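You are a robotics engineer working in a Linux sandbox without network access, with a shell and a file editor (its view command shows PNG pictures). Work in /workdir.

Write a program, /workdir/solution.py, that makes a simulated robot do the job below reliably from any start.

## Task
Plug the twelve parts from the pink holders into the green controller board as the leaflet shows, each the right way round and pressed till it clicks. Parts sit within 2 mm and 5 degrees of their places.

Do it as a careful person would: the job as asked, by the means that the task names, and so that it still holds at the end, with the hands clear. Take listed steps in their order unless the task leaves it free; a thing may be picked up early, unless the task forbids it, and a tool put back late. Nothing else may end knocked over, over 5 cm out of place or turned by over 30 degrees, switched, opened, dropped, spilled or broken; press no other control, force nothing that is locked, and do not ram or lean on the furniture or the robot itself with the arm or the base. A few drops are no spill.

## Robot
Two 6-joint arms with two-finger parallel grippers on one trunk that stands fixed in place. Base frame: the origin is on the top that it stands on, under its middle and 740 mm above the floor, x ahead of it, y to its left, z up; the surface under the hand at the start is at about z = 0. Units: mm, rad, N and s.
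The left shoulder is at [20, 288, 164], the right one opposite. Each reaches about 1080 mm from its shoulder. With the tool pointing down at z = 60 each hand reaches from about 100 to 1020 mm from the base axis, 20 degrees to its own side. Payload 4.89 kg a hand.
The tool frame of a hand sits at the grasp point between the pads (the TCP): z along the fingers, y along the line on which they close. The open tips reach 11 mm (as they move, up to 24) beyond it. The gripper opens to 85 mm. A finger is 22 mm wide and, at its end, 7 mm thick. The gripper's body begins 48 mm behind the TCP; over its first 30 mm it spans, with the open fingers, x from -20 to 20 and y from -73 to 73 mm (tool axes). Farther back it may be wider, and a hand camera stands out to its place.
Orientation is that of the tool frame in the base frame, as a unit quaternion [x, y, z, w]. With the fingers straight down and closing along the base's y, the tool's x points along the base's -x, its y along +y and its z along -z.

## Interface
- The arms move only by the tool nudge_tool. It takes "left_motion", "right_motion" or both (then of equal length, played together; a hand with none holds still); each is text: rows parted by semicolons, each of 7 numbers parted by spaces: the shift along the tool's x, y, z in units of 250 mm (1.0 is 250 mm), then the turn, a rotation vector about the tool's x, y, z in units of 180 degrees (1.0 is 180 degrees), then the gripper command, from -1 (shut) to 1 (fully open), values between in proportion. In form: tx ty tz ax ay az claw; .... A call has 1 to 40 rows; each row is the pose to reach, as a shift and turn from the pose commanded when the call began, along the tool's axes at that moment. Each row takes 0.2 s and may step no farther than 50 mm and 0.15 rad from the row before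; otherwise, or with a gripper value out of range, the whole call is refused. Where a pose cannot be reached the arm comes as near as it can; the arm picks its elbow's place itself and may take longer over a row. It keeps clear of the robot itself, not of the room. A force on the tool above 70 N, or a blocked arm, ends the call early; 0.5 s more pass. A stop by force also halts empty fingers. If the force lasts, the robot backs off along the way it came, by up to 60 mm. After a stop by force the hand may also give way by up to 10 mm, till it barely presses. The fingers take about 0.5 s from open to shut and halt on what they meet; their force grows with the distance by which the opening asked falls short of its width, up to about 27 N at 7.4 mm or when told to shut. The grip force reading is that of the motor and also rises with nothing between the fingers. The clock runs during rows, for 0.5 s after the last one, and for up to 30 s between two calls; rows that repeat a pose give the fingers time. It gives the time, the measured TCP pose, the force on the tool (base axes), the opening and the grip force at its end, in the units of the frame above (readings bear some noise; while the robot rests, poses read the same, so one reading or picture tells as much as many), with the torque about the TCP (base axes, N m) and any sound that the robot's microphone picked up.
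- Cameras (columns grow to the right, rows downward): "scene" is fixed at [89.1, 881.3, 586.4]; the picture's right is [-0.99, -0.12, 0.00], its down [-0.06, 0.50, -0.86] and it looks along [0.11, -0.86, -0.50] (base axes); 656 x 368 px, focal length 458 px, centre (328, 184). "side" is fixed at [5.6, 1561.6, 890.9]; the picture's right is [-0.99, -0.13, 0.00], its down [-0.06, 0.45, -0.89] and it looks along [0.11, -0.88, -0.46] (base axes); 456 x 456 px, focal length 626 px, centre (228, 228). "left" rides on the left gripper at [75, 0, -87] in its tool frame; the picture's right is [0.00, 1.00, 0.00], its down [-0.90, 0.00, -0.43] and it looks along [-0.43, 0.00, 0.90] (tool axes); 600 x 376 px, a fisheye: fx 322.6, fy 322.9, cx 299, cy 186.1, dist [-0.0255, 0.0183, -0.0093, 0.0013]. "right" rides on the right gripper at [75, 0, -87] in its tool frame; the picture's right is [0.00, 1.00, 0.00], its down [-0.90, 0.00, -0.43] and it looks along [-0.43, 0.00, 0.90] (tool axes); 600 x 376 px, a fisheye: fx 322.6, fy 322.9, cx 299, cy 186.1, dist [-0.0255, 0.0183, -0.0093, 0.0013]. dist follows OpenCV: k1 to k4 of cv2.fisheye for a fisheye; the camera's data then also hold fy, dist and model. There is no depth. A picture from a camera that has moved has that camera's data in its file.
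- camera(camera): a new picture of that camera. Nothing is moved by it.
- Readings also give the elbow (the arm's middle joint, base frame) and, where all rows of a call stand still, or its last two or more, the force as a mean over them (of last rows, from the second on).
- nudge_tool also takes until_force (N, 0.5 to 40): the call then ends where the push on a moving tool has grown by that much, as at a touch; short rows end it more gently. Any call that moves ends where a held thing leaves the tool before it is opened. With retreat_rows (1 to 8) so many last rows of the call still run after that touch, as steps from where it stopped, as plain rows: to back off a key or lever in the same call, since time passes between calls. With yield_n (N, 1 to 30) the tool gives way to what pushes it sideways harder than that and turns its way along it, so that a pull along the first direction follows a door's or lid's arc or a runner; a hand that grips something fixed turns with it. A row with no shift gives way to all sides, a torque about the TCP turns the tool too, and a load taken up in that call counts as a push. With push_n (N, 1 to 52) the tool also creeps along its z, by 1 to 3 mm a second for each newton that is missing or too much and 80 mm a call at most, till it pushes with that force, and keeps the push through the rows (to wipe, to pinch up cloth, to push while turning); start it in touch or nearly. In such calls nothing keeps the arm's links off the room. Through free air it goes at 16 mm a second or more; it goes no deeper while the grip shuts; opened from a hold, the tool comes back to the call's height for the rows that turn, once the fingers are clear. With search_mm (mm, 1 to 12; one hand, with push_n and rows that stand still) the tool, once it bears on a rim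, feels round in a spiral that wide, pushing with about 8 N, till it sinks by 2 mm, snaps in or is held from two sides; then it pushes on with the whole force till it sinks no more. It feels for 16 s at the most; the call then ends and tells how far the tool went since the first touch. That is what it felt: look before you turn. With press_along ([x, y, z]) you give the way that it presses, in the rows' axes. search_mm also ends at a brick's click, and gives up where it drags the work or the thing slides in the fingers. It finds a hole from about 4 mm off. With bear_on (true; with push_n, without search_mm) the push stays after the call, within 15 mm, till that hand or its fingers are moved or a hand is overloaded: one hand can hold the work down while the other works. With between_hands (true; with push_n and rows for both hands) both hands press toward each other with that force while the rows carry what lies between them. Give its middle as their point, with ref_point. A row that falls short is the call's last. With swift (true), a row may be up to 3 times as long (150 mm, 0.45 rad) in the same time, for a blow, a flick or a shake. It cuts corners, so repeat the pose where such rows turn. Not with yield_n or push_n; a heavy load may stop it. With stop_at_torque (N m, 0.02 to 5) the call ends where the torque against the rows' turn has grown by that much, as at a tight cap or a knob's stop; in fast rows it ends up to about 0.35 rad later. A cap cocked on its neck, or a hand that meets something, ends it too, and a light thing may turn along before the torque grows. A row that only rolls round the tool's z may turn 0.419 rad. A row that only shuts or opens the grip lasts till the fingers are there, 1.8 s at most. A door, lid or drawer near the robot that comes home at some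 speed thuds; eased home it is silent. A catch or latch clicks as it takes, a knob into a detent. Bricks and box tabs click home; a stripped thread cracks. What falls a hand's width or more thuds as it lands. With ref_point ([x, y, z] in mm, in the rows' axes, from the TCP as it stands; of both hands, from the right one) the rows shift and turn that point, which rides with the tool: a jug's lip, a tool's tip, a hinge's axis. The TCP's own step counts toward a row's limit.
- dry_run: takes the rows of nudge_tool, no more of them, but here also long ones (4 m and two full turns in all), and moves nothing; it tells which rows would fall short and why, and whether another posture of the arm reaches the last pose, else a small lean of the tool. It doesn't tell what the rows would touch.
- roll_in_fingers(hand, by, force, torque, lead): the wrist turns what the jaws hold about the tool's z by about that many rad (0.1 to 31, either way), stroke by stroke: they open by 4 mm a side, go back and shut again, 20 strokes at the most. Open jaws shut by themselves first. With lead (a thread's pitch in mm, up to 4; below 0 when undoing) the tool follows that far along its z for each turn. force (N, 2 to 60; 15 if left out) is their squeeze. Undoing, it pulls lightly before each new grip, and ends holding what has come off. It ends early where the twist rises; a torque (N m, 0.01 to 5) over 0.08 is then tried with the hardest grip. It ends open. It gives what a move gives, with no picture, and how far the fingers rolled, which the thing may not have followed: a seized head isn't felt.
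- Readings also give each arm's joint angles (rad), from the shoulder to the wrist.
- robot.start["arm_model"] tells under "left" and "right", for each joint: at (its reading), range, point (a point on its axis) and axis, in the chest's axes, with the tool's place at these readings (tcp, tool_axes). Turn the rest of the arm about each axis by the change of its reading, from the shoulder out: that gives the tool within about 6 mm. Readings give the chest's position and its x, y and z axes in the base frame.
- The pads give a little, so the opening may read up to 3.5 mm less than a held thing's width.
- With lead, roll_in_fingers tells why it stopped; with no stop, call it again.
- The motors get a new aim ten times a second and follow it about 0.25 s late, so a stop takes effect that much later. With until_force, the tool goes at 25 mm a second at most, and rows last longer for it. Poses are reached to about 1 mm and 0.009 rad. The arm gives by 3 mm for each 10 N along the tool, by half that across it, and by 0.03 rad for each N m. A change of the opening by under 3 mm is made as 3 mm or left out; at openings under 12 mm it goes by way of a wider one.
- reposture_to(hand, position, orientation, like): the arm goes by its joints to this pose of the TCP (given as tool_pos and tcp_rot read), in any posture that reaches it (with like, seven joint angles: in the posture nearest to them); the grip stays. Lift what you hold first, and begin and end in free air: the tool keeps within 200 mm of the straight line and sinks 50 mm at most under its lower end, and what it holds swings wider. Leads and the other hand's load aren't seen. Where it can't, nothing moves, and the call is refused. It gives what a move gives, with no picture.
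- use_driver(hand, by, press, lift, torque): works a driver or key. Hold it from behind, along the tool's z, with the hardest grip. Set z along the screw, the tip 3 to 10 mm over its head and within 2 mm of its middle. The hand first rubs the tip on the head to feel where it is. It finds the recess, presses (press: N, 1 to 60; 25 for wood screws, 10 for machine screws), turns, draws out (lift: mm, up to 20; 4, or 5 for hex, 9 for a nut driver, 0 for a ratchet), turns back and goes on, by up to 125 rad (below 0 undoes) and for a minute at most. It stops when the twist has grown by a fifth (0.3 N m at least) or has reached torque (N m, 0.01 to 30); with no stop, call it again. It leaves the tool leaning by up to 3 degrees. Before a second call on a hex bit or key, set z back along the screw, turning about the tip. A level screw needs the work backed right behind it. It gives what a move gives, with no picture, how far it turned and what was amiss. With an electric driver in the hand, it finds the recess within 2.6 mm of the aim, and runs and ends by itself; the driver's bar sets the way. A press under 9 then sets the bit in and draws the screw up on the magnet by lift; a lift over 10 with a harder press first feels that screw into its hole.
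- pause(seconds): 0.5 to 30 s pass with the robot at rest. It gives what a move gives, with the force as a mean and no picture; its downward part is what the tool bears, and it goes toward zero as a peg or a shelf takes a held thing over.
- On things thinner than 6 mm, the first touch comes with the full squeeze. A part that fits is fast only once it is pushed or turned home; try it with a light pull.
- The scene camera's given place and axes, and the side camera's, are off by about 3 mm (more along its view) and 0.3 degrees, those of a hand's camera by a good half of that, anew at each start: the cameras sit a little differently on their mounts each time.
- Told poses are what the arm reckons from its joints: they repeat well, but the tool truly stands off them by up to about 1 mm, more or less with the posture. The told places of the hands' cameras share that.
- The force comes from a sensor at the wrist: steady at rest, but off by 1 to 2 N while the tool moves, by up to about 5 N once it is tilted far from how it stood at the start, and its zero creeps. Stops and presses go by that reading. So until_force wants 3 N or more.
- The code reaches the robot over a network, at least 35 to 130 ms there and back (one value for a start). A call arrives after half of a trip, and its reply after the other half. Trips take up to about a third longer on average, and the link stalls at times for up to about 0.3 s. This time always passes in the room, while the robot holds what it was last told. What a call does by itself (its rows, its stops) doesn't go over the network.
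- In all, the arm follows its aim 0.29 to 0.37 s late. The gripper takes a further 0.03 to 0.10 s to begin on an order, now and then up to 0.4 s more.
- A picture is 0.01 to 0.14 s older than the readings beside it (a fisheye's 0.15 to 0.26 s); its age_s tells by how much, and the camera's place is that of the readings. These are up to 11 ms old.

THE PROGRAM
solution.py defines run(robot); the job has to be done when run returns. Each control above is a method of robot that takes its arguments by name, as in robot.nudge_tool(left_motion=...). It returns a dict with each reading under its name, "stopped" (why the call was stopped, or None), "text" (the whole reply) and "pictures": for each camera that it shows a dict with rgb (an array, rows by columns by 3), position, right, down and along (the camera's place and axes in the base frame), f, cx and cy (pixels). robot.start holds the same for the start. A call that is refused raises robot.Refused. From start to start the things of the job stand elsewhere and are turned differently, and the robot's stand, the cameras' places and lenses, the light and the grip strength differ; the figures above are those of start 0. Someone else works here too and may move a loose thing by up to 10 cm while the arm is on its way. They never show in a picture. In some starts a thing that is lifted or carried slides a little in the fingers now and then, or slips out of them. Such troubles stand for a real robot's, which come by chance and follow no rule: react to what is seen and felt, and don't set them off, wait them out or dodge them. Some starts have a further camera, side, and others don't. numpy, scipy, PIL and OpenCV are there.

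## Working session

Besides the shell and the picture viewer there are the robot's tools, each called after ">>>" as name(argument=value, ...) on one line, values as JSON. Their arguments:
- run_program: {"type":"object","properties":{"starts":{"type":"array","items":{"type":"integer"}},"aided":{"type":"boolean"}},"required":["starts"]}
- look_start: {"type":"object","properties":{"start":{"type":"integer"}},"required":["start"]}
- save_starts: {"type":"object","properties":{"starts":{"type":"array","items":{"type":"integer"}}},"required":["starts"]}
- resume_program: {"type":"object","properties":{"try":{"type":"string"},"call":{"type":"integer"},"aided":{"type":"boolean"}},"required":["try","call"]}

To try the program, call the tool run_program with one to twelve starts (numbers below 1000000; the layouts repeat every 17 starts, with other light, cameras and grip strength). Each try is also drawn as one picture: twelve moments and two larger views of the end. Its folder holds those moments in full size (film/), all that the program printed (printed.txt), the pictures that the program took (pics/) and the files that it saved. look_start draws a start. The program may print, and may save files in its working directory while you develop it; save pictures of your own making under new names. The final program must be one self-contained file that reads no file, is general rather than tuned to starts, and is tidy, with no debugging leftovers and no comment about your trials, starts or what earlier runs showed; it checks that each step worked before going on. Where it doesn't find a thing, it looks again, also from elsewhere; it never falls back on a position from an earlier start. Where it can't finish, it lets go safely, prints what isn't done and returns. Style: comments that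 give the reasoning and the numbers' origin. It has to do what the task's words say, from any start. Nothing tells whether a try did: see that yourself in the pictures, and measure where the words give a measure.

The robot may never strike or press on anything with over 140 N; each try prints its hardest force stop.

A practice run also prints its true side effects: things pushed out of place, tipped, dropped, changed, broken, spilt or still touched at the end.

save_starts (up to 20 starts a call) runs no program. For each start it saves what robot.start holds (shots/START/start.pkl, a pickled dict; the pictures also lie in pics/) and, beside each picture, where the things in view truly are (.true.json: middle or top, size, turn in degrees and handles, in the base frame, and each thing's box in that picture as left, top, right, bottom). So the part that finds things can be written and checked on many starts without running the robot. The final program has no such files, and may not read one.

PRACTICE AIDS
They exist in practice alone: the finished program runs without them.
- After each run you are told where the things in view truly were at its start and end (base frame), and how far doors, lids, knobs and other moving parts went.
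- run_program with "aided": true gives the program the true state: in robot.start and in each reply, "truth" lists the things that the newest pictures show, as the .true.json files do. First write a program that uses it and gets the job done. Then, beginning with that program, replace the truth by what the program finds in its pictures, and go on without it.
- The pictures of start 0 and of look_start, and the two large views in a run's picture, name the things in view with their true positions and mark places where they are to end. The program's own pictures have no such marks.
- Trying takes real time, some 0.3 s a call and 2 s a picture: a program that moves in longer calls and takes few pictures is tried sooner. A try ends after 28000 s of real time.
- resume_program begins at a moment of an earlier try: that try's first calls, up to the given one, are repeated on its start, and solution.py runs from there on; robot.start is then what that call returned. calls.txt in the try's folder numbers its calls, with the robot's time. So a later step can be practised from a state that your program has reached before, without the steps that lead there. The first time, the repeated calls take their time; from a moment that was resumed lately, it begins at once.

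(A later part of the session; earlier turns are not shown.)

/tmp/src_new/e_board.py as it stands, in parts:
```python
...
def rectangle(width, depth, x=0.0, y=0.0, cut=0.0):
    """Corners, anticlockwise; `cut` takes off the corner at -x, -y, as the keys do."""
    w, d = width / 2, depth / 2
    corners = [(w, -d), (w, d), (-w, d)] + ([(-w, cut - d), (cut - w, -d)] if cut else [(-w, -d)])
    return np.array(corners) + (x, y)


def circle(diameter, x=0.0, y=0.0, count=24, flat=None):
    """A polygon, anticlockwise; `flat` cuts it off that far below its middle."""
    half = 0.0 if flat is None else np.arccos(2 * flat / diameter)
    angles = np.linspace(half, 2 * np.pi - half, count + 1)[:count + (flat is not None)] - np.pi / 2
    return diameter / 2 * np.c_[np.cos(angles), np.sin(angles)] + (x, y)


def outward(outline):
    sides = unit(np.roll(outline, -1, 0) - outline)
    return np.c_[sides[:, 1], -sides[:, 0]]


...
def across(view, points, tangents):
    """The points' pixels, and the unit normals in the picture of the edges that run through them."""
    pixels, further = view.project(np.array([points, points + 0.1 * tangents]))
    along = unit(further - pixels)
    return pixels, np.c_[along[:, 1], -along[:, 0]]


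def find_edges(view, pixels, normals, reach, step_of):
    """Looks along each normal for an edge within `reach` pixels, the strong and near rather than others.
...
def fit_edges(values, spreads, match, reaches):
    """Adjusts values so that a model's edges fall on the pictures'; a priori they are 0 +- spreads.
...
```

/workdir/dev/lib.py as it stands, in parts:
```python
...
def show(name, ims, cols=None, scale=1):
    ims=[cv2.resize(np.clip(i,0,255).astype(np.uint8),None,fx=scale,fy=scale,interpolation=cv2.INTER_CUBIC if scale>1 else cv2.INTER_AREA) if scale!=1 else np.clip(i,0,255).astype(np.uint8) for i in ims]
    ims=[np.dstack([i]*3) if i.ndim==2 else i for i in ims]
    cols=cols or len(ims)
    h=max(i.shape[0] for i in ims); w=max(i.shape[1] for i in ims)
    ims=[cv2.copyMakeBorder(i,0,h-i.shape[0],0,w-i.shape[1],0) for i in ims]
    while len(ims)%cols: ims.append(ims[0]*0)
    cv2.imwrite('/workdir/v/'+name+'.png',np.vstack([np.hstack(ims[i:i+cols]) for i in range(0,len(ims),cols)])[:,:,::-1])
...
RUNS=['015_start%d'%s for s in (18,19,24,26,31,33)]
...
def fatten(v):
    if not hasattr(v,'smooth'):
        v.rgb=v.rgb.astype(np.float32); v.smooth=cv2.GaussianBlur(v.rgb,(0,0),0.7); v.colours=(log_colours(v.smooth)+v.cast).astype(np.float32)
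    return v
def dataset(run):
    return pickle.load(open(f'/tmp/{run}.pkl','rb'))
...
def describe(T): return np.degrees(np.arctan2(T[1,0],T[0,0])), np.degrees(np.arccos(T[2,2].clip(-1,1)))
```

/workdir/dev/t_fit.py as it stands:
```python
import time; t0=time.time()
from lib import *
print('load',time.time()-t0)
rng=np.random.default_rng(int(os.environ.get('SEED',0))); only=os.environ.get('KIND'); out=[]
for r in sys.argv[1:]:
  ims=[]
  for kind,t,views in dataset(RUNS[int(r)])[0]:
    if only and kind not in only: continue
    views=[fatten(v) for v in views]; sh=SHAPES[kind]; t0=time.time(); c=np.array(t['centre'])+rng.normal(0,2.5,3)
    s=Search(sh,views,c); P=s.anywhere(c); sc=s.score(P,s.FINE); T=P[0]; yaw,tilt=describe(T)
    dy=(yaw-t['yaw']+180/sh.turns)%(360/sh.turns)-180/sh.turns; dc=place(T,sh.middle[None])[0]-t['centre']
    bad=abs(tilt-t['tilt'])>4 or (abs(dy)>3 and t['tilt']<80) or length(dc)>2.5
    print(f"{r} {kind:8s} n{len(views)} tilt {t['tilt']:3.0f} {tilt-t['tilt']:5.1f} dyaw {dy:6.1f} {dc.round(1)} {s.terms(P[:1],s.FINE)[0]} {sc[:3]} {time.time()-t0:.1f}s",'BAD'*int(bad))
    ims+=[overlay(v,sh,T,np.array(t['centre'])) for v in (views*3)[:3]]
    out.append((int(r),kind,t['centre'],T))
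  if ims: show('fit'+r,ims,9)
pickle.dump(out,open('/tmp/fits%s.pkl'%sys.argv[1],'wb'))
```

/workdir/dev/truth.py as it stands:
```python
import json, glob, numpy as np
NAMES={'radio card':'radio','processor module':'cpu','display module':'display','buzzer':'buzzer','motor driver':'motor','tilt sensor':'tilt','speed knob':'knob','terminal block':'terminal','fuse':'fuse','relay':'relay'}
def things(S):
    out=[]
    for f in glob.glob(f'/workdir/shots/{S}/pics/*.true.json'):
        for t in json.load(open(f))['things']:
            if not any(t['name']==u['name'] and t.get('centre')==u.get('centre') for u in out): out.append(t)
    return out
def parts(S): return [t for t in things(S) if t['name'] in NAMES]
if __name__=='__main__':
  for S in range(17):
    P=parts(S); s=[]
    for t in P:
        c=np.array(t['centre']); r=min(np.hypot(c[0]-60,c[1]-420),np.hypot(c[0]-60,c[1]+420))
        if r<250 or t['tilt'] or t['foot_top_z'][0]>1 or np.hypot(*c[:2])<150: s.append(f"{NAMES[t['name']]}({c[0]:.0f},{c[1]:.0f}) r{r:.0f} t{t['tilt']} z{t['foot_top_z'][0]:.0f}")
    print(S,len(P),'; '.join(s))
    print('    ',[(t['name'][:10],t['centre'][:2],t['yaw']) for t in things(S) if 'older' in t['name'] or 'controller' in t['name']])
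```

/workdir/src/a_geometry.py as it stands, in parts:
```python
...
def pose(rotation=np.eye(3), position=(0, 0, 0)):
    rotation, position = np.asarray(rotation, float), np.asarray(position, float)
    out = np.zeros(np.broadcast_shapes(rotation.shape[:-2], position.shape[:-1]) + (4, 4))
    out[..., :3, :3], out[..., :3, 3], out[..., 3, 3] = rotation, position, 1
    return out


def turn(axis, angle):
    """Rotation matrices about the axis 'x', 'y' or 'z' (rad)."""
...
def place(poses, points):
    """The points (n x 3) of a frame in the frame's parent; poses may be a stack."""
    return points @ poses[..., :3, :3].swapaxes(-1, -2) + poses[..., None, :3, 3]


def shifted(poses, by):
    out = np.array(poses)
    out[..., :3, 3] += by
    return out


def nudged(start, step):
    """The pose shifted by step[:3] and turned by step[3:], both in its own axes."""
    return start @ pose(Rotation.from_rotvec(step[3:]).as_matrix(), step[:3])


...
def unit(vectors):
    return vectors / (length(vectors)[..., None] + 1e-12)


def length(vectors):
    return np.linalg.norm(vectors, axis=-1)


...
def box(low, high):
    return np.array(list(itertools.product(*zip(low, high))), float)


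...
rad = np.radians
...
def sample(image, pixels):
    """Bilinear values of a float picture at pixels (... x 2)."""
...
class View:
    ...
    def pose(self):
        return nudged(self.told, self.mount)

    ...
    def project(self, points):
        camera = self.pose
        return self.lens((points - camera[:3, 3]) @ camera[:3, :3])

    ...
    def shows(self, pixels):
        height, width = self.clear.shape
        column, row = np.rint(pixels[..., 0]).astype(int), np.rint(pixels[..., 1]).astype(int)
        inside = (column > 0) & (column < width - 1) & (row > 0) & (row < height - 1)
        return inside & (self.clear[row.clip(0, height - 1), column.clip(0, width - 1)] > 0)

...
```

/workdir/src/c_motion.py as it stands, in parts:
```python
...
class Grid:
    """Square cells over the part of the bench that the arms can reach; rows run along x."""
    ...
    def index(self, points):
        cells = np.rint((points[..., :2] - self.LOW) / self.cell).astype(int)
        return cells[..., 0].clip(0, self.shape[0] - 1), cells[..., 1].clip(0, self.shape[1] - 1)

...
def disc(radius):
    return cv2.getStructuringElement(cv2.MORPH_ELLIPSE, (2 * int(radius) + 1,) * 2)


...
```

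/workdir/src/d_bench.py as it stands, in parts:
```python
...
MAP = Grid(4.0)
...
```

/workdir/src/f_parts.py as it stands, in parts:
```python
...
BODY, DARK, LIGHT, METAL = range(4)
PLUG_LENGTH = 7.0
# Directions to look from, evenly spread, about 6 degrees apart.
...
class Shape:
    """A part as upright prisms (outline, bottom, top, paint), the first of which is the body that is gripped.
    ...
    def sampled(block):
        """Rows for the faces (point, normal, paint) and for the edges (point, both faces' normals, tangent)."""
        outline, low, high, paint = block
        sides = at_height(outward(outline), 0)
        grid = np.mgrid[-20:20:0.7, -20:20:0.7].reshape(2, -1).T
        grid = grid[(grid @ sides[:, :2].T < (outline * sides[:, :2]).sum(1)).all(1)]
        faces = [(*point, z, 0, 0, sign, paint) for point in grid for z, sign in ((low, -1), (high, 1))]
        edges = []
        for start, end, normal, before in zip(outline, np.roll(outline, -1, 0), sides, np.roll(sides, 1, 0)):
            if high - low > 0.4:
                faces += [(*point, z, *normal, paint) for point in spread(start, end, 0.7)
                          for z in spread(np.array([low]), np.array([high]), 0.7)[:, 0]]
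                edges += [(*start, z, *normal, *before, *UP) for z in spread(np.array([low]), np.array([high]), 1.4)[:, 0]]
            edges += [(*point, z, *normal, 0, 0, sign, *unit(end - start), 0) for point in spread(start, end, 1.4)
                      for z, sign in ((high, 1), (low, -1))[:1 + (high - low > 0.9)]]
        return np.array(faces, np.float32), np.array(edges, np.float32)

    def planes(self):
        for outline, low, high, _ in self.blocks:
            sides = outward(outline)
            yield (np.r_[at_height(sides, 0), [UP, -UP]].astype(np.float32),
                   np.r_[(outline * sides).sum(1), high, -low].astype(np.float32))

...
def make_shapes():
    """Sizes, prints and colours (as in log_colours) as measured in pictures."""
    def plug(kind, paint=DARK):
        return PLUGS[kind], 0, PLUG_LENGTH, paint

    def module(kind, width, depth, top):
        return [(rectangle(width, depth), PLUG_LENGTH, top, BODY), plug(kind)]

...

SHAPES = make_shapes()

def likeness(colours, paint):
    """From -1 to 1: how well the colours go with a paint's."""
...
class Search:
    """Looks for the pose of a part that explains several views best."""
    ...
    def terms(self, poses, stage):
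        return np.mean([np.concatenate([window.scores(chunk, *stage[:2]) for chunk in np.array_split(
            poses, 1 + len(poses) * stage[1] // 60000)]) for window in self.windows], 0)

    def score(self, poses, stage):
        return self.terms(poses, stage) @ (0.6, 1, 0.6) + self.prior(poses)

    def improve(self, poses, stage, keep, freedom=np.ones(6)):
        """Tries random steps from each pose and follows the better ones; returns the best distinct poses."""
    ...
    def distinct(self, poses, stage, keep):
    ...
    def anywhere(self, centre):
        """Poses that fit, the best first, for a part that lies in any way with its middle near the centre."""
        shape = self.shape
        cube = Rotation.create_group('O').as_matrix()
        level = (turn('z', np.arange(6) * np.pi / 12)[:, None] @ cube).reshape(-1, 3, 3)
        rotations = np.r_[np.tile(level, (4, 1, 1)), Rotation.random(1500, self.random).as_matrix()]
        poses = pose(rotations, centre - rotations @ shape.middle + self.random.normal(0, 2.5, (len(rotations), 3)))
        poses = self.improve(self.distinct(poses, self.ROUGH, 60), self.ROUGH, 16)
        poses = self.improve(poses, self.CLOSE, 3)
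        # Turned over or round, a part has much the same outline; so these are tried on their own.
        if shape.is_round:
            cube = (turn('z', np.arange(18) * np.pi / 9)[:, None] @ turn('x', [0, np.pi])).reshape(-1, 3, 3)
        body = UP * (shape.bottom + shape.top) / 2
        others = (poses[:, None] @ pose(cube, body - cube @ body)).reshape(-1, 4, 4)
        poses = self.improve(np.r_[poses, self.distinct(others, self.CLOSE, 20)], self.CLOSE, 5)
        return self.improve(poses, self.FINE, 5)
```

View /workdir/v/fit5.png

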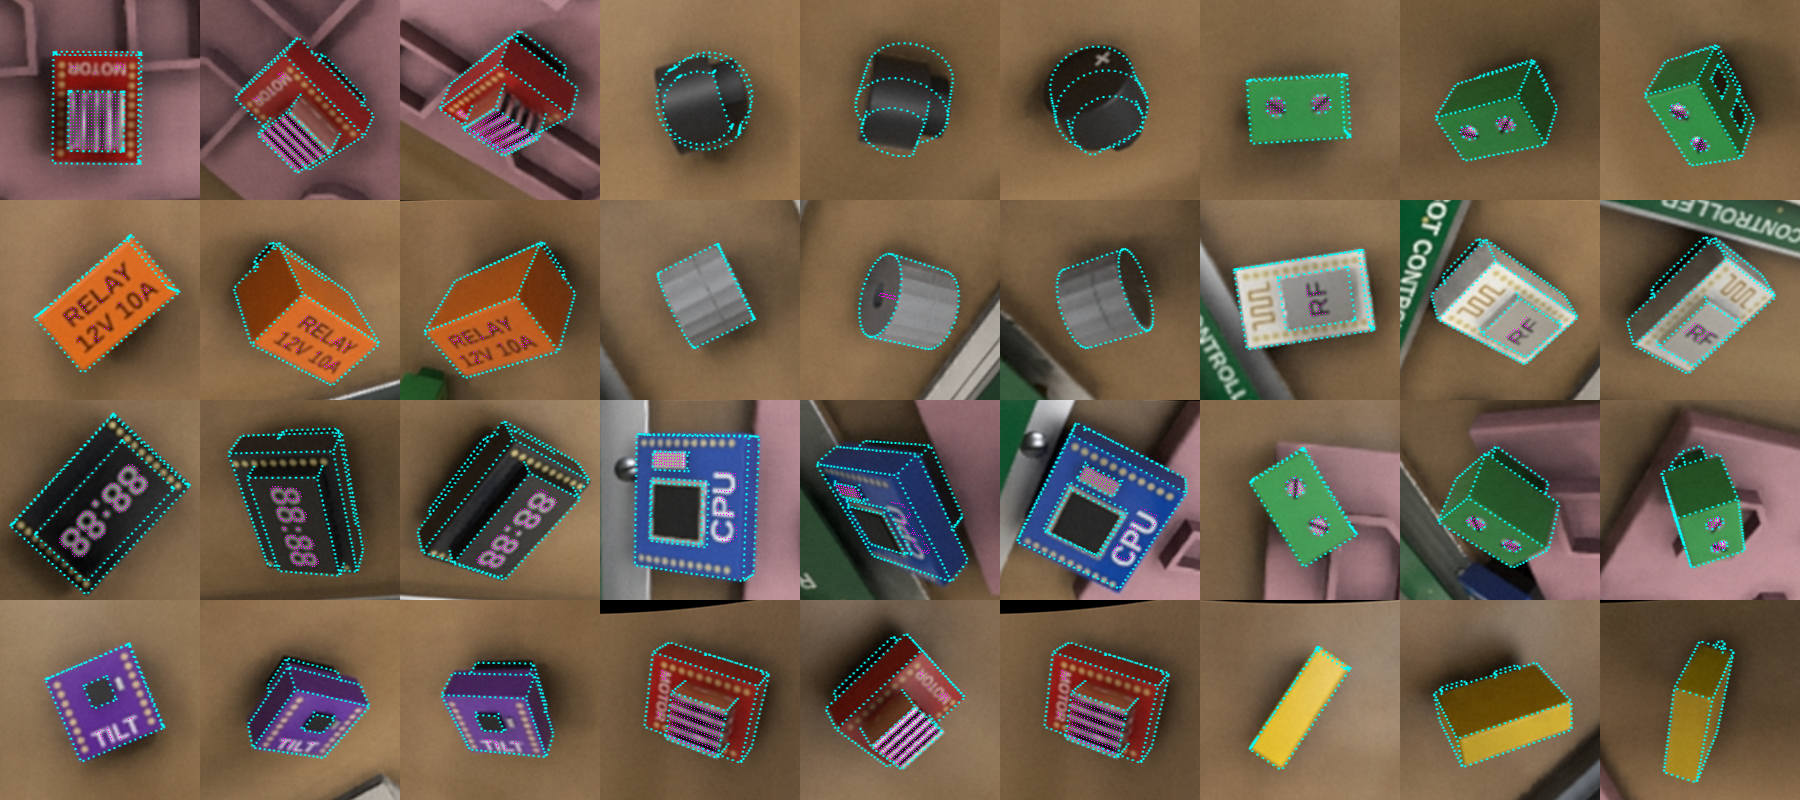

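```bash
cd /workdir/dev; cat > t_dim.py <<'E'
from lib import *
from scipy.optimize import least_squares
fits=pickle.load(open('/tmp/fits0.pkl','rb'))+pickle.load(open('/tmp/fits3.pkl','rb'))
D={r:dataset(RUNS[r])[0] for r in range(6)}
for kind in sys.argv[1:]:
    sh=SHAPES[kind]; S=[]
    for r,k,c,T in fits:
        if k!=kind: continue
        _,t,views=[e for e in D[r] if e[1]['centre']==c][0]
        if abs(describe(T)[1]-t['tilt'])>7 or len(views)<2: continue
        if t['tilt']==0: T=pose(turn('z',rad(describe(T)[0])),place(T,sh.middle[None])[0]-sh.middle)
        S.append([T,[fatten(v) for v in views],t])
    # owner block of each edge point
    E=sh.edge_points.astype(float); own=np.array([(E@n.T-l).max(1) for n,l in sh.planes()]); own=np.where(np.abs(own)<.01,0,1).argmin(0)
    B=sh.blocks; nb=len(B); lo=np.array([np.r_[b[0].min(0),b[1]] for b in B]); hi=np.array([np.r_[b[0].max(0),b[2]] for b in B])
    U=(E-lo[own])/(hi-lo)[own]
    def pts(p):
        p=p.reshape(nb,6); dl=p[:,:3].copy(); dh=p[:,3:].copy(); dh[0,:2]=-dl[0,:2]
        for i in range(1,nb):
            if hi[i,2]==lo[0,2]: dh[i,2]=dl[0,2]
            if lo[i,2]==hi[0,2]: dl[i,2]=dh[0,2]
        top=hi[:,2].argmax(); 
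        return (lo+dl)[own]+U*(hi+dh-lo-dl)[own], lo+dl, hi+dh
    nv=sum(len(s[1]) for s in S)
    def model(x):
        P=pts(x[:nb*6])[0]; out=[]; k=nb*6+6*len(S)
        for i,(T,views,t) in enumerate(S):
            Ti=nudged(T,x[nb*6+6*i:][:6])
            for v in views: out.append((v,shifted(Ti,x[k:k+3]),P)); k+=3
        return out
    def match(x,reach):
        F=[]
        for v,T,P in model(x):
            s=((v.eye-place(T,sh.middle[None])[0])@T[:3,:3]@SIGHTS.T).argmax(); m=sh.edge_weights[s]>.3
            px,n=across(v,place(T,P[m]),sh.tangents[m]@T[:3,:3].T); o,w=find_edges(v,px,n,reach,lambda c:length(c)/1.5)
            F.append((m,n,(px*n).sum(1)+o,w*v.shows(px)))
        return (lambda y: np.concatenate([(v.project(place(T,P[m]))*n).sum(1)-l for (v,T,P),(m,n,l,w) in zip(model(y),F)])), np.concatenate([f[3] for f in F])
    sp=np.r_[[1.]*nb*6,np.concatenate([[2,2,2]+[.003 if s[2]['tilt']==0 else .05]*2+[.05] for s in S]),[.3]*3*nv]
    sp[hi[:,2].argmax()*6+5]=.001
    x,share=fit_edges(np.zeros(len(sp)),sp,match,(4,3,3,2,2,2))
    _,l,h=pts(x[:nb*6]); print(kind,len(S),round(share,2),'foot z',np.array([nudged(s[0],x[nb*6+6*i:][:6])[2,3]-s[2]['foot_top_z'][0] for i,s in enumerate(S) if s[2]['tilt']==0]).round(1))
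    for a,b in zip(l,h): print('   size',(b-a)[:2],'at',((a+b)/2)[:2],'z',a[2].round(2),b[2].round(2))
E
export OMP_NUM_THREADS=1 OPENBLAS_NUM_THREADS=1; python t_dim.py radio cpu display buzzer tilt > /tmp/a.txt & python t_dim.py knob motor fuse relay terminal > /tmp/b.txt; wait; cat /tmp/a.txt /tmp/b.txt
```

```text
radio 6 0.6 foot z [-0.4  0.5  0.8]
   size [20.14 32.13] at [0. 0.] z 6.35 16.11
   size [13.63 26.05] at [-0.08 -0.07] z 0.09 6.35
   size [13.03 16.99] at [ 0.04 -3.  ] z 16.11 19.0
cpu 6 0.65 foot z [1.3 1.2 0.7 2.5 1.3]
   size [34.15 29.9 ] at [0. 0.] z 5.69 14.94
   size [27.87 23.55] at [ 0.26 -0.75] z -0.08 5.69
   size [15.97 15.94] at [-2.01  1.97] z 14.94 15.71
   size [12.65 14.25] at [-2.03  2.78] z 14.8 16.0
   size [4.35 9.4 ] at [10.49  3.96] z 14.94 16.97
display 6 0.51 foot z [0.1 0.4 0.1 0.5]
   size [37.77 25.61] at [0. 0.] z 6.23 15.79
   size [31.53 20.06] at [-0.08 -0.09] z 0.14 6.23
   size [30.75 17.4 ] at [-0.1   1.05] z 15.79 20.0
buzzer 4 0.52 foot z [0.5]
   size [23.77 23.73] at [0. 0.] z 6.98 20.5
   size [17.48 13.83] at [0.07 1.56] z 0.7 6.98
tilt 5 0.57 foot z [ 1.  -0.   1.7  1.2  1. ]
   size [22.17 22.03] at [0. 0.] z 6.1 15.45
   size [15.8  15.73] at [-0.05 -0.14] z -0.21 6.1
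   size [6.03 5.96] at [-0.    2.97] z 15.45 16.0
knob 6 0.47 foot z [ 1.   0.  -0.9  0.7  0.2]
   size [21.56 21.6 ] at [0. 0.] z 0.22 17.0
motor 12 0.52 foot z [ 0.7  0.5  0.1 -0.2  0.1  0.8  0.6 -0.1  0.6  0.5]
   size [21.97 27.77] at [0. 0.] z 6.47 15.86
   size [16.02 21.68] at [ 0.12 -0.09] z 0.19 6.47
   size [13.45 14.31] at [0.   3.04] z 15.86 24.0
fuse 6 0.55 foot z [ 0.3 -0.4 -1.5  0.8 -0.5 -0.3]
   size [28.52  8.89] at [0. 0.] z 7.65 27.0
   size [7.49 1.94] at [-7.99 -0.15] z 0.64 7.65
   size [6.87 1.9 ] at [8.19 0.08] z 0.13 7.65
relay 5 0.53 foot z [-0.4  1.6  0.2  0.4]
   size [28.69 16.74] at [0. 0.] z 7.06 28.5
   size [22.71 11.06] at [ 0.01 -0.1 ] z 0.85 7.06
terminal 11 0.53 foot z [ 1.1 -0.3 -1.5 -1.   0.4  0.5 -0.3 -0.2  0.2]
   size [23.67 14.72] at [0. 0.] z 7.13 21.8
   size [17.76  8.79] at [-0.04  0.04] z 0.76 7.13
   size [4.93 5.13] at [-5.25  0.99] z 21.8 22.0
   size [4.86 5.1 ] at [5.33 0.96] z 21.8 21.9
   size [ 5.58 -0.01] at [-5.21 -7.49] z 9.8 15.84
   size [ 5.56 -0.03] at [ 5.44 -7.49] z 9.84 15.84
```

```bash
cd /workdir; python - <<'E'
s=open('src/f_parts.py').read()
a=s.index("    def module(kind"); b=s.index("SHAPES = make_shapes()")
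s=s[:a]+'''    def module(kind, width, depth, top=16):
        return [(rectangle(width, depth), PLUG_LENGTH, top, BODY), plug(kind)]

    def pads(width, depth):
        return [(None, x, 0, 1.4, depth - 4, 0.4) for x in (2 - width / 2, width / 2 - 2)]

    return {
        'radio': Shape((0.07, -0.12, 4.8), module('radio', 20, 32) + [(rectangle(13, 17, 0, -3), 16, 19, METAL)],
                       [('RF', 0, -3, 8.5, 5, -1), (None, 0, 11, 11, 6, -0.4)]),
        'cpu': Shape((-0.3, 0.6, 4.0), module('cpu', 34, 30) + [
            (rectangle(16, 16, -2, 2), 16, 16.7, METAL), (rectangle(14, 14, -2, 2), 16.7, 17, DARK),
            (rectangle(4.4, 9.4, 10.5, 4), 16, 18, METAL)],
                     pads(34, 30) + [('CPU', 0, -11, 17, 6, 1), (None, -2, 2, 16, 16, 0.7),
                                     (None, -2, 2, 14, 14, -0.4), (None, 10.5, 4, 4.4, 9.4, 0.7)]),
        'display': Shape((0.12, -0.15, 3.4), module('display', 38, 26) + [(rectangle(31, 17.5, 0, 1), 16, 20, BODY)],
                         pads(38, 26) + [('88:88', 0, 1, 27, 8, 1)]),
        'buzzer': Shape((0.12, -0.15, 3.5), [(circle(24), PLUG_LENGTH, 20.5, BODY), plug('buzzer', BODY)],
                        [('+', 0, 7, 5, 5, 1)]),
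        'tilt': Shape((0.6, 0.8, 3.9), module('tilt', 22, 22) + [(rectangle(6, 6, 0, 3), 16, 16.7, DARK)],
                      pads(22, 22) + [('TILT', 0, -7.5, 12, 4.5, 1), (None, 0, 3, 6, 6, -0.3)]),
        'knob': Shape((0.05, -0.03, 4.4), [(circle(21.8), 0, 17, BODY), (circle(6.6, count=9, flat=2), -0.1, 0, DARK)],
                      [(None, 0, 5.5, 2, 9.5, 1)]),
        'motor': Shape((1.3, -0.3, 3.9), module('motor', 22, 28) + [(rectangle(13.4, 14.2, 0, 3), 16, 24, METAL)],
                       pads(22, 28) + [('MOTOR', 0, -10, 15, 3.5, 1), (None, 0, 3, 13, 14, 0.7)]),
        'fuse': Shape((0.28, -2.1, 4.0), [(rectangle(28.8, 9), 7, 26.5, BODY)]
                      + [(rectangle(7, 1.9, x), 0, 7, METAL) for x in (-8, 8)], turns=2),
        'relay': Shape((0.78, -1.25, 4.1), module('relay', 29, 17, 28.5),
                       [('RELAY', 0, 3, 19, 4.5, -1), ('12V 10A', 0, -3.3, 22, 4.5, -1)]),
        'terminal': Shape((-0.7, -0.75, 4.0), [(rectangle(24, 15), PLUG_LENGTH, 21.5, BODY), plug('terminal', BODY)]
                          + [(circle(5, x, 1, 8), 21.5, 21.8, METAL) for x in (-5.3, 5.3)]
                          + [(rectangle(5.6, 0.1, x, -7.55), 9.5, 15.5, DARK) for x in (-5.3, 5.3)],
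                          [(None, x, 1, 4.2, 4.2, 1) for x in (-5.3, 5.3)])}


'''+s[b:]
s=s.replace("PLUG_LENGTH = 7.0","PLUG_LENGTH = 6.5")
s=s.replace("""        for outline, low, high, _ in self.blocks:
            sides""","""        for outline, low, high, _ in self.blocks:
            sides""")
s=s.replace("""for z, sign in ((high, 1), (low, -1))[:1 + (high - low > 0.9)]]""","""for z, sign in ((high, 1), (low, -1)) if high - low > 0.9 or (sign > 0) == (high > 0)]""")
s=s.replace("""        poses = self.improve(self.distinct(poses, self.ROUGH, 60), self.ROUGH, 16)
        poses = self.improve(poses, self.CLOSE, 3)""","""        poses = self.improve(self.distinct(poses, self.ROUGH, 120), self.ROUGH, 40)
        poses = self.improve(poses, self.CLOSE, 3)""")
s=s.replace("""        if shape.is_round:
            cube = (turn('z', np.arange(18) * np.pi / 9)[:, None] @ turn('x', [0, np.pi])).reshape(-1, 3, 3)
""","""        if shape.is_round:
            cube = (turn('x', [0, np.pi])[:, None] @ turn('z', np.arange(18) * np.pi / 9)).reshape(-1, 3, 3)
""")
s=s.replace("self.distinct(others, self.CLOSE, 20)], self.CLOSE, 5)","self.distinct(others, self.CLOSE, 30)], self.CLOSE, 8)")
open('src/f_parts.py','w').write(s)
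E
cd dev; export OMP_NUM_THREADS=1 OPENBLAS_NUM_THREADS=1; python t_fit.py 0 1 2 > /tmp/a.txt & python t_fit.py 3 4 5 > /tmp/b.txt; wait; cat /tmp/a.txt /tmp/b.txt | grep -E "BAD|buzzer|knob"
cat > t_top.py <<'E'
from lib import *
fits=pickle.load(open('/tmp/fits0.pkl','rb'))+pickle.load(open('/tmp/fits3.pkl','rb'))
D={r:dataset(RUNS[r])[0] for r in range(6)}; ims=[]; ims2=[]
for kind,sh in SHAPES.items():
    acc=[]
    g=(np.arange(320)-159.5)/8; G=np.stack([*np.meshgrid(g,-g),np.full((320,320),sh.top)],-1)
    for o,l,h,_ in sh.blocks:
        if h>sh.top: G[...,2][(G[...,:2]@outward(o).T<(o*outward(o)).sum(1)).all(-1)]=h
    for r,k,c,T in fits:
        if k!=kind: continue
        _,t,views=[e for e in D[r] if e[1]['centre']==c][0]
        if t['tilt']: continue
        v=fatten(views[0]); s=Search(sh,[v],np.array(c)); T=s.improve(T[None],s.FINE,1,np.array([1,1,0,0,0,1]))[0]
        acc.append(sample(v.rgb,v.project(place(T,G))))
    if not acc: continue
    im=np.mean(acc,0)*1.3
    top=sh.top_points; im2=im.copy()
    for p,val in zip(top,sh.pattern):
        if abs(val)>.5: cv2.circle(im2,(int(160+8*p[0]),int(160-8*p[1])),1,(255,0,255),-1)
    ims+=[im,im2]
show('a',ims,6)
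E
python t_top.py
```

```text
0 relay    n1 tilt   0   5.6 dyaw   -0.2 [-1.7 -1.1  0.4] [0.55 0.53 0.7 ] [1.28 1.25 1.14] 0.4s BAD
0 knob     n3 tilt   0   2.5 dyaw   -1.0 [-0.4 -1.8  0.6] [0.87 0.43 0.42] [1.2  1.   0.99] 1.0s 
0 buzzer   n3 tilt  91  -0.4 dyaw   -0.4 [ 0.5 -1.9 -0. ] [0.78 0.46 0.  ] [0.93 0.9  0.88] 0.9s 
0 motor    n3 tilt  63  -0.7 dyaw   -3.2 [0.5 0.  0.7] [0.53 0.41 0.29] [0.91 0.68 0.56] 1.0s BAD
1 buzzer   n3 tilt  91   0.1 dyaw    1.4 [ 0.7 -0.1 -0.8] [0.78 0.38 0.  ] [0.85 0.85 0.84] 1.0s 
1 knob     n3 tilt   0   1.5 dyaw    0.0 [-0.8 -0.3 -0.7] [0.89 0.46 0.51] [1.31 1.06 1.04] 1.0s 
1 tilt     n1 tilt   0   1.0 dyaw   -0.2 [-1.  -2.3  0.2] [0.56 0.7  0.61] [1.4  1.05 0.99] 0.4s BAD
2 buzzer   n3 tilt  91  -1.5 dyaw   -2.2 [ 0.9  1.9 -0.8] [0.65 0.41 0.13] [0.88 0.85 0.73] 1.1s 
2 knob     n3 tilt   0   1.8 dyaw   -0.2 [ 0.5  0.8 -1.1] [0.9  0.48 0.49] [1.31 1.06 1.05] 0.9s 
3 knob     n3 tilt   0   1.9 dyaw    0.7 [0.3 0.3 0.5] [0.94 0.53 0.49] [1.39 1.13 1.1 ] 0.9s 
3 buzzer   n3 tilt   0   2.0 dyaw    1.4 [1.4 0.9 0.8] [0.83 0.53 0.48] [1.32 1.03 1.03] 1.1s 
4 knob     n3 tilt   0   2.6 dyaw    2.0 [ 0.8 -0.9 -0.2] [0.8  0.4  0.59] [1.23 1.02 0.9 ] 1.1s 
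4 buzzer   n3 tilt 180  -1.2 dyaw    2.6 [1.1 1.3 0.5] [0.58 0.56 0.  ] [0.91 0.84 0.84] 1.0s 
5 buzzer   n3 tilt  91   2.1 dyaw    4.6 [ 1.8 -0.2 -0.1] [0.67 0.45 0.16] [0.95 0.85 0.81] 1.1s 
5 knob     n3 tilt  90   2.6 dyaw   -1.3 [2.1 0.1 0.4] [0.95 0.61 0.02] [1.19 1.17 1.14] 0.9s 
```

View /workdir/v/a.png

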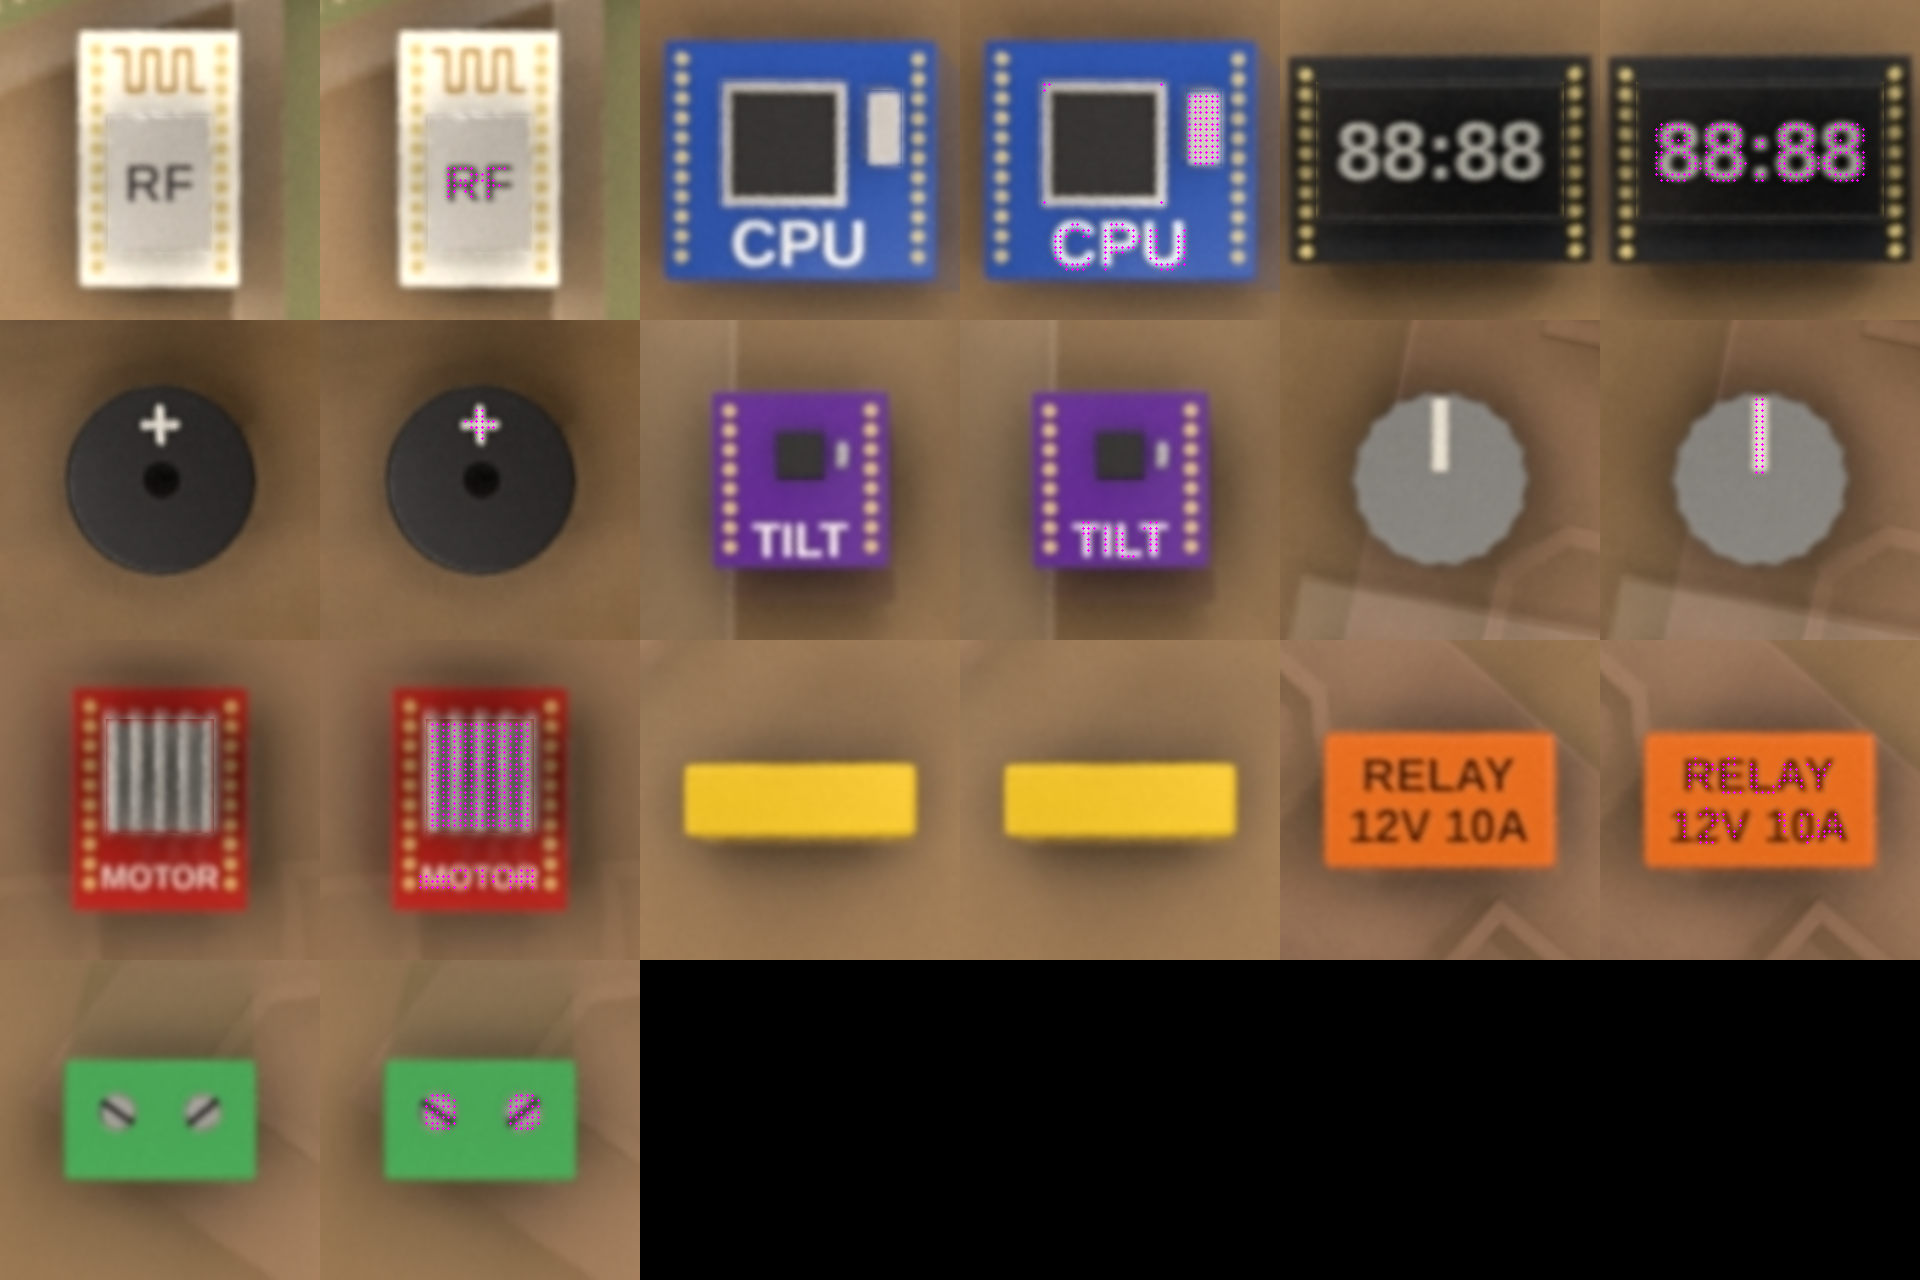

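```bash
cd /workdir; python - <<'E'
s=open('src/f_parts.py').read()
s=s.replace("[('RF', 0, -3, 8.5, 5, -1), (None, 0, 11, 11, 6, -0.4)]","[(None, 0, -3, 13, 17, -0.2), ('RF', 0, -3, 8.3, 4.6, -1), (None, 0, 11, 11, 6, -0.4)]")
s=s.replace("('CPU', 0, -11, 17, 6, 1)","('CPU', 0, -10.5, 16.5, 5.8, 1)").replace("('88:88', 0, 1, 27, 8, 1)","('88:88', 0, 1.1, 25.6, 7.3, 1)")
s=s.replace("[('+', 0, 7, 5, 5, 1)]","[('+', 0, 7, 5, 5, 1), (None, 0, 0, 4, 4, -0.4)]").replace("(None, 0, 5.5, 2, 9.5, 1)","(None, 0, 5.7, 2, 9.5, 1)")
s=s.replace("('TILT', 0, -7.5, 12, 4.5, 1)","('TILT', 0, -7.5, 11.7, 4.3, 1)").replace("('MOTOR', 0, -10, 15, 3.5, 1)","('MOTOR', 0, -9.8, 14.6, 3.2, 1)")
s=s.replace("[('RELAY', 0, 3, 19, 4.5, -1), ('12V 10A', 0, -3.3, 22, 4.5, -1)]","[('RELAY', 0, 3.1, 18.7, 4.3, -1), ('12V 10A', 0, -3.3, 22, 4.3, -1)]")
open('src/f_parts.py','w').write(s)
E
cat > src/h_finding.py <<'E'


# ---------------------------------------------------------------- finding the parts

SPOTS = Grid(3.0)


class Part:
    def __init__(self, kind, where, score):
        self.kind, self.shape, self.pose, self.score = kind, SHAPES[kind], where, score
        self.examined = False      # seen from close by, and not touched since

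    @property
    def middle(self):
        return place(self.pose, self.shape.middle[None])[0]


def colour_patches(views, kinds, allowed):
    """For each kind, the middles of the patches of its colour, the likeliest first."""
    points = SPOTS.points(14)[allowed]
    sums, seen = {kind: np.zeros(len(points)) for kind in kinds}, np.full(len(points), 1e-3)
    for view in views:
        pixels = view.project(points)
        steep = unit(view.eye - points)[:, 2]
        weight = view.shows(pixels) * (steep > 0.45) * (400 * steep / length(view.eye - points)) ** 4
        colours = sample(view.colours, pixels[weight > 0])
        seen += weight
        for kind in kinds:
            sums[kind][weight > 0] += weight[weight > 0] * likeness(colours, SHAPES[kind].colour).clip(0)
    patches = {}
    for kind in kinds:
        share = np.zeros(SPOTS.shape, np.float32)
        share[allowed] = sums[kind] / seen
        # A patch of a part's size stands out from what is round it; the board and its plate don't.
        peaks = cv2.GaussianBlur(share, (0, 0), 2) - 0.7 * cv2.GaussianBlur(share, (0, 0), 7)
        rows, columns = np.nonzero((peaks == cv2.dilate(peaks, disc(7))) & (peaks > 0.1))
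        patches[kind] = [(SPOTS.points(14)[rows[i], columns[i]],peaks[rows[i],columns[i]]) for i in np.argsort(-peaks[rows, columns])]
    return patches


def best_views(views, centre, count):
    """The nearest views that show all of a part at the centre."""
    around = centre + box((-12, -12, 0), (12, 12, 8))
    showing = [view for view in views if view.shows(view.project(around)).mean() > 0.7 and unit(view.eye - centre)[2] > 0.4]
    return sorted(showing, key=lambda view: length(view.eye - centre))[:count]
E
cat > dev/t_find.py <<'E'
from lib import *
for r in sys.argv[1:]:
    sets,V,b=dataset(RUNS[int(r)]); V=[fatten(v) for v in V if v.name!='scene']
    t0=time.time(); allowed=b.flat[MAP.index(SPOTS.points())]
    P=colour_patches(V,list(SHAPES),allowed); print(r,len(V),time.time()-t0)
    for kind,L in P.items():
        s=''
        for c,peak in L[:6]:
            near=min(sets,key=lambda e:length(e[1]['centre'][:2]-c[:2])); d=length(near[1]['centre'][:2]-c[:2])
            vs=best_views(V,c,3)
            if not vs: s+=' NOVIEW'; continue
            se=Search(SHAPES[kind],vs,c); T=se.anywhere(c)[:1]; 
            e=length(place(T[0],SHAPES[kind].middle[None])[0]-near[1]['centre'])
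            s+=f" | {'**' if near[0]==kind and d<20 else near[0][:4] if d<20 else ''} p{peak:.2f} s{se.score(T,se.FINE)[0]:.2f} {se.terms(T,se.FINE)[0,:2]}"+(f' n{len(vs)} d{d:.0f} e{e:.0f}' if near[0]==kind and d<20 else '')
        print(f' {kind:8s}',len(L),s)
E
cd dev; export OMP_NUM_THREADS=1 OPENBLAS_NUM_THREADS=1; python t_find.py 0 1 > /tmp/a.txt & python t_find.py 4 5 > /tmp/b.txt; wait; cat /tmp/a.txt /tmp/b.txt
```

```text
4 17 61.759398221969604
 radio    103  | knob p0.72 s0.43 [0.35 0.17] | ** p0.69 s1.03 [0.68 0.54] n3 d3 e1 |  p0.68 s0.82 [0.78 0.28] | disp p0.66 s0.68 [0.53 0.26] |  p0.66 s0.66 [0.64 0.14] |  p0.65 s0.82 [0.64 0.21]
 cpu      1  | ** p0.40 s1.12 [0.35 0.59] n3 d13 e1
 display  23  | buzz p0.72 s0.21 [0.16 0.12] NOVIEW | ** p0.68 s1.02 [0.52 0.45] n3 d5 e3 |  p0.61 s0.80 [0.65 0.25] |  p0.57 s0.97 [0.77 0.29] | cpu p0.48 s0.20 [-0.2   0.32]
 buzzer   24  | ** p0.73 s0.93 [0.56 0.6 ] n3 d4 e2 | disp p0.71 s0.86 [0.9 0.2] NOVIEW |  p0.63 s0.80 [0.87 0.14] |  p0.60 s0.76 [0.96 0.09] |  p0.52 s0.79 [0.93 0.13]
 tilt     1  | ** p0.41 s0.80 [0.09 0.47] n3 d7 e2
 knob     101  | disp p0.73 s0.93 [0.93 0.23] | ** p0.72 s1.37 [0.8  0.57] n3 d3 e3 | radi p0.70 s1.11 [0.96 0.53] |  p0.68 s1.11 [1.08 0.25] |  p0.67 s0.88 [1.09 0.14] |  p0.67 s0.83 [0.95 0.11]
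 motor    2  | ** p0.49 s0.77 [0.47 0.42] n3 d6 e2 | ** p0.41 s0.96 [0.37 0.38] n3 d9 e2
 fuse     1  | ** p0.44 s0.55 [0.25 0.4 ] n3 d1 e4
 relay    1  | ** p0.54 s0.84 [0.55 0.44] n3 d9 e1
 terminal 16  | ** p0.63 s0.83 [0.45 0.56] n3 d2 e1 | ** p0.54 s1.03 [0.39 0.49] n3 d2 e1 |  p0.53 s0.76 [0.79 0.21] |  p0.48 s0.69 [0.57 0.33] |  p0.47 s0.58 [0.41 0.17] |  p0.47 s0.59 [0.63 0.19]
5 17 2.2632334232330322
 radio    95  | knob p0.69 s0.64 [0.52 0.2 ] | ** p0.69 s0.94 [0.71 0.48] n3 d1 e1 |  p0.64 s0.69 [0.74 0.16] |  p0.61 s0.64 [0.76 0.13] |  p0.61 s0.65 [0.75 0.14] |  p0.61 s0.65 [0.75 0.15]
 cpu      1  | ** p0.42 s1.27 [0.5  0.57] n3 d11 e3
 display  15  | buzz p0.65 s0.24 [0.17 0.14] | cpu p0.52 s0.22 [-0.11  0.29] | ** p0.52 s1.16 [0.45 0.57] n3 d4 e1 | knob p0.40 s0.22 [-0.09  0.2 ] |  p0.40 s0.75 [0.68 0.2 ] |  p0.35 s0.76 [0.65 0.23]
 buzzer   19  | ** p0.68 s0.70 [0.59 0.35] n3 d1 e2 | disp p0.56 s0.79 [0.79 0.24] | cpu p0.53 s0.39 [0.09 0.34] | knob p0.47 s0.69 [0.52 0.39] |  p0.44 s0.76 [0.84 0.1 ] |  p0.41 s0.78 [0.78 0.17]
 tilt     1  | ** p0.40 s1.05 [0.37 0.54] n3 d3 e2
 knob     95  | ** p0.70 s1.32 [1.12 0.65] n3 d1 e1 | buzz p0.69 s0.90 [0.7  0.28] | radi p0.69 s0.99 [0.94 0.36] |  p0.64 s0.86 [1.14 0.14] | disp p0.63 s0.95 [0.99 0.25] |  p0.61 s0.85 [1.15 0.11]
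 motor    2  | ** p0.38 s0.96 [0.3  0.44] n3 d3 e2 | ** p0.31 s0.88 [0.2  0.44] n3 d8 e1
 fuse     1  | ** p0.36 s0.67 [0.36 0.45] n3 d6 e2
 relay    1  | ** p0.67 s0.92 [0.47 0.41] n3 d1 e2
 terminal 20  | ** p0.60 s0.99 [0.47 0.53] n3 d1 e1 | ** p0.58 s1.05 [0.47 0.52] n3 d7 e1 |  p0.52 s0.78 [0.68 0.24] |  p0.49 s0.51 [0.45 0.2 ] |  p0.48 s0.60 [0.61 0.2 ] |  p0.45 s0.58 [0.61 0.19]
```

```bash
cd /workdir/dev; free -m; cat /tmp/a.txt; ps aux --sort=-%cpu | head -5; cat > t4.py <<'E'
from lib import *
sets,V,b=dataset(RUNS[int(sys.argv[1])]); V=[fatten(v) for v in V if v.name!='scene']
G=Grid(2.0); P=G.points(14)[:400,250:950]; acc=np.zeros(P.shape); seen=np.zeros(P.shape[:2])+1e-3; S={k:np.zeros(P.shape[:2]) for k in ('knob','radio','buzzer')}
for v in V:
    px=v.project(P); steep=unit(v.eye-P)[...,2]; w=v.shows(px)*(steep>.45)*(400*steep/length(v.eye-P))**4
    acc+=w[...,None]*sample(v.rgb,px); seen+=w
    for k in S: S[k]+=w*likeness(sample(v.colours,px),SHAPES[k].colour).clip(0)
fl=b.flat[MAP.index(P)]
show('a',[acc/seen[...,None]*(0.6+.6*fl[...,None])]+[S[k]/seen*255*(.3+.7*fl) for k in S],2)
E
python t4.py 4
```

```text
               total        used        free      shared  buff/cache   available
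Mem:            3984         295        3735          13         156        3689
Swap:              0           0           0
USER       PID %CPU %MEM    VSZ   RSS TTY      STAT START   TIME COMMAND
root        51  0.4  0.0      0     0 ?        S    20:42   0:53 [kswapd0]
root         1  0.2  0.3  65120 13064 ?        S<Ll 20:42   0:31 /process_api --firecracker-init --addr 0.0.0.0:2024 --max-ws-buffer-size 32768 --block-local-connections --log-vsock-port 5002 --control-vsock-port 5001 --listen-vsock-port 2024 --tcp-readiness-only --auth-required
root      3120  0.0  0.0      0     0 ?        I    23:36   0:00 [kworker/1:1-virtio_vsock]
```

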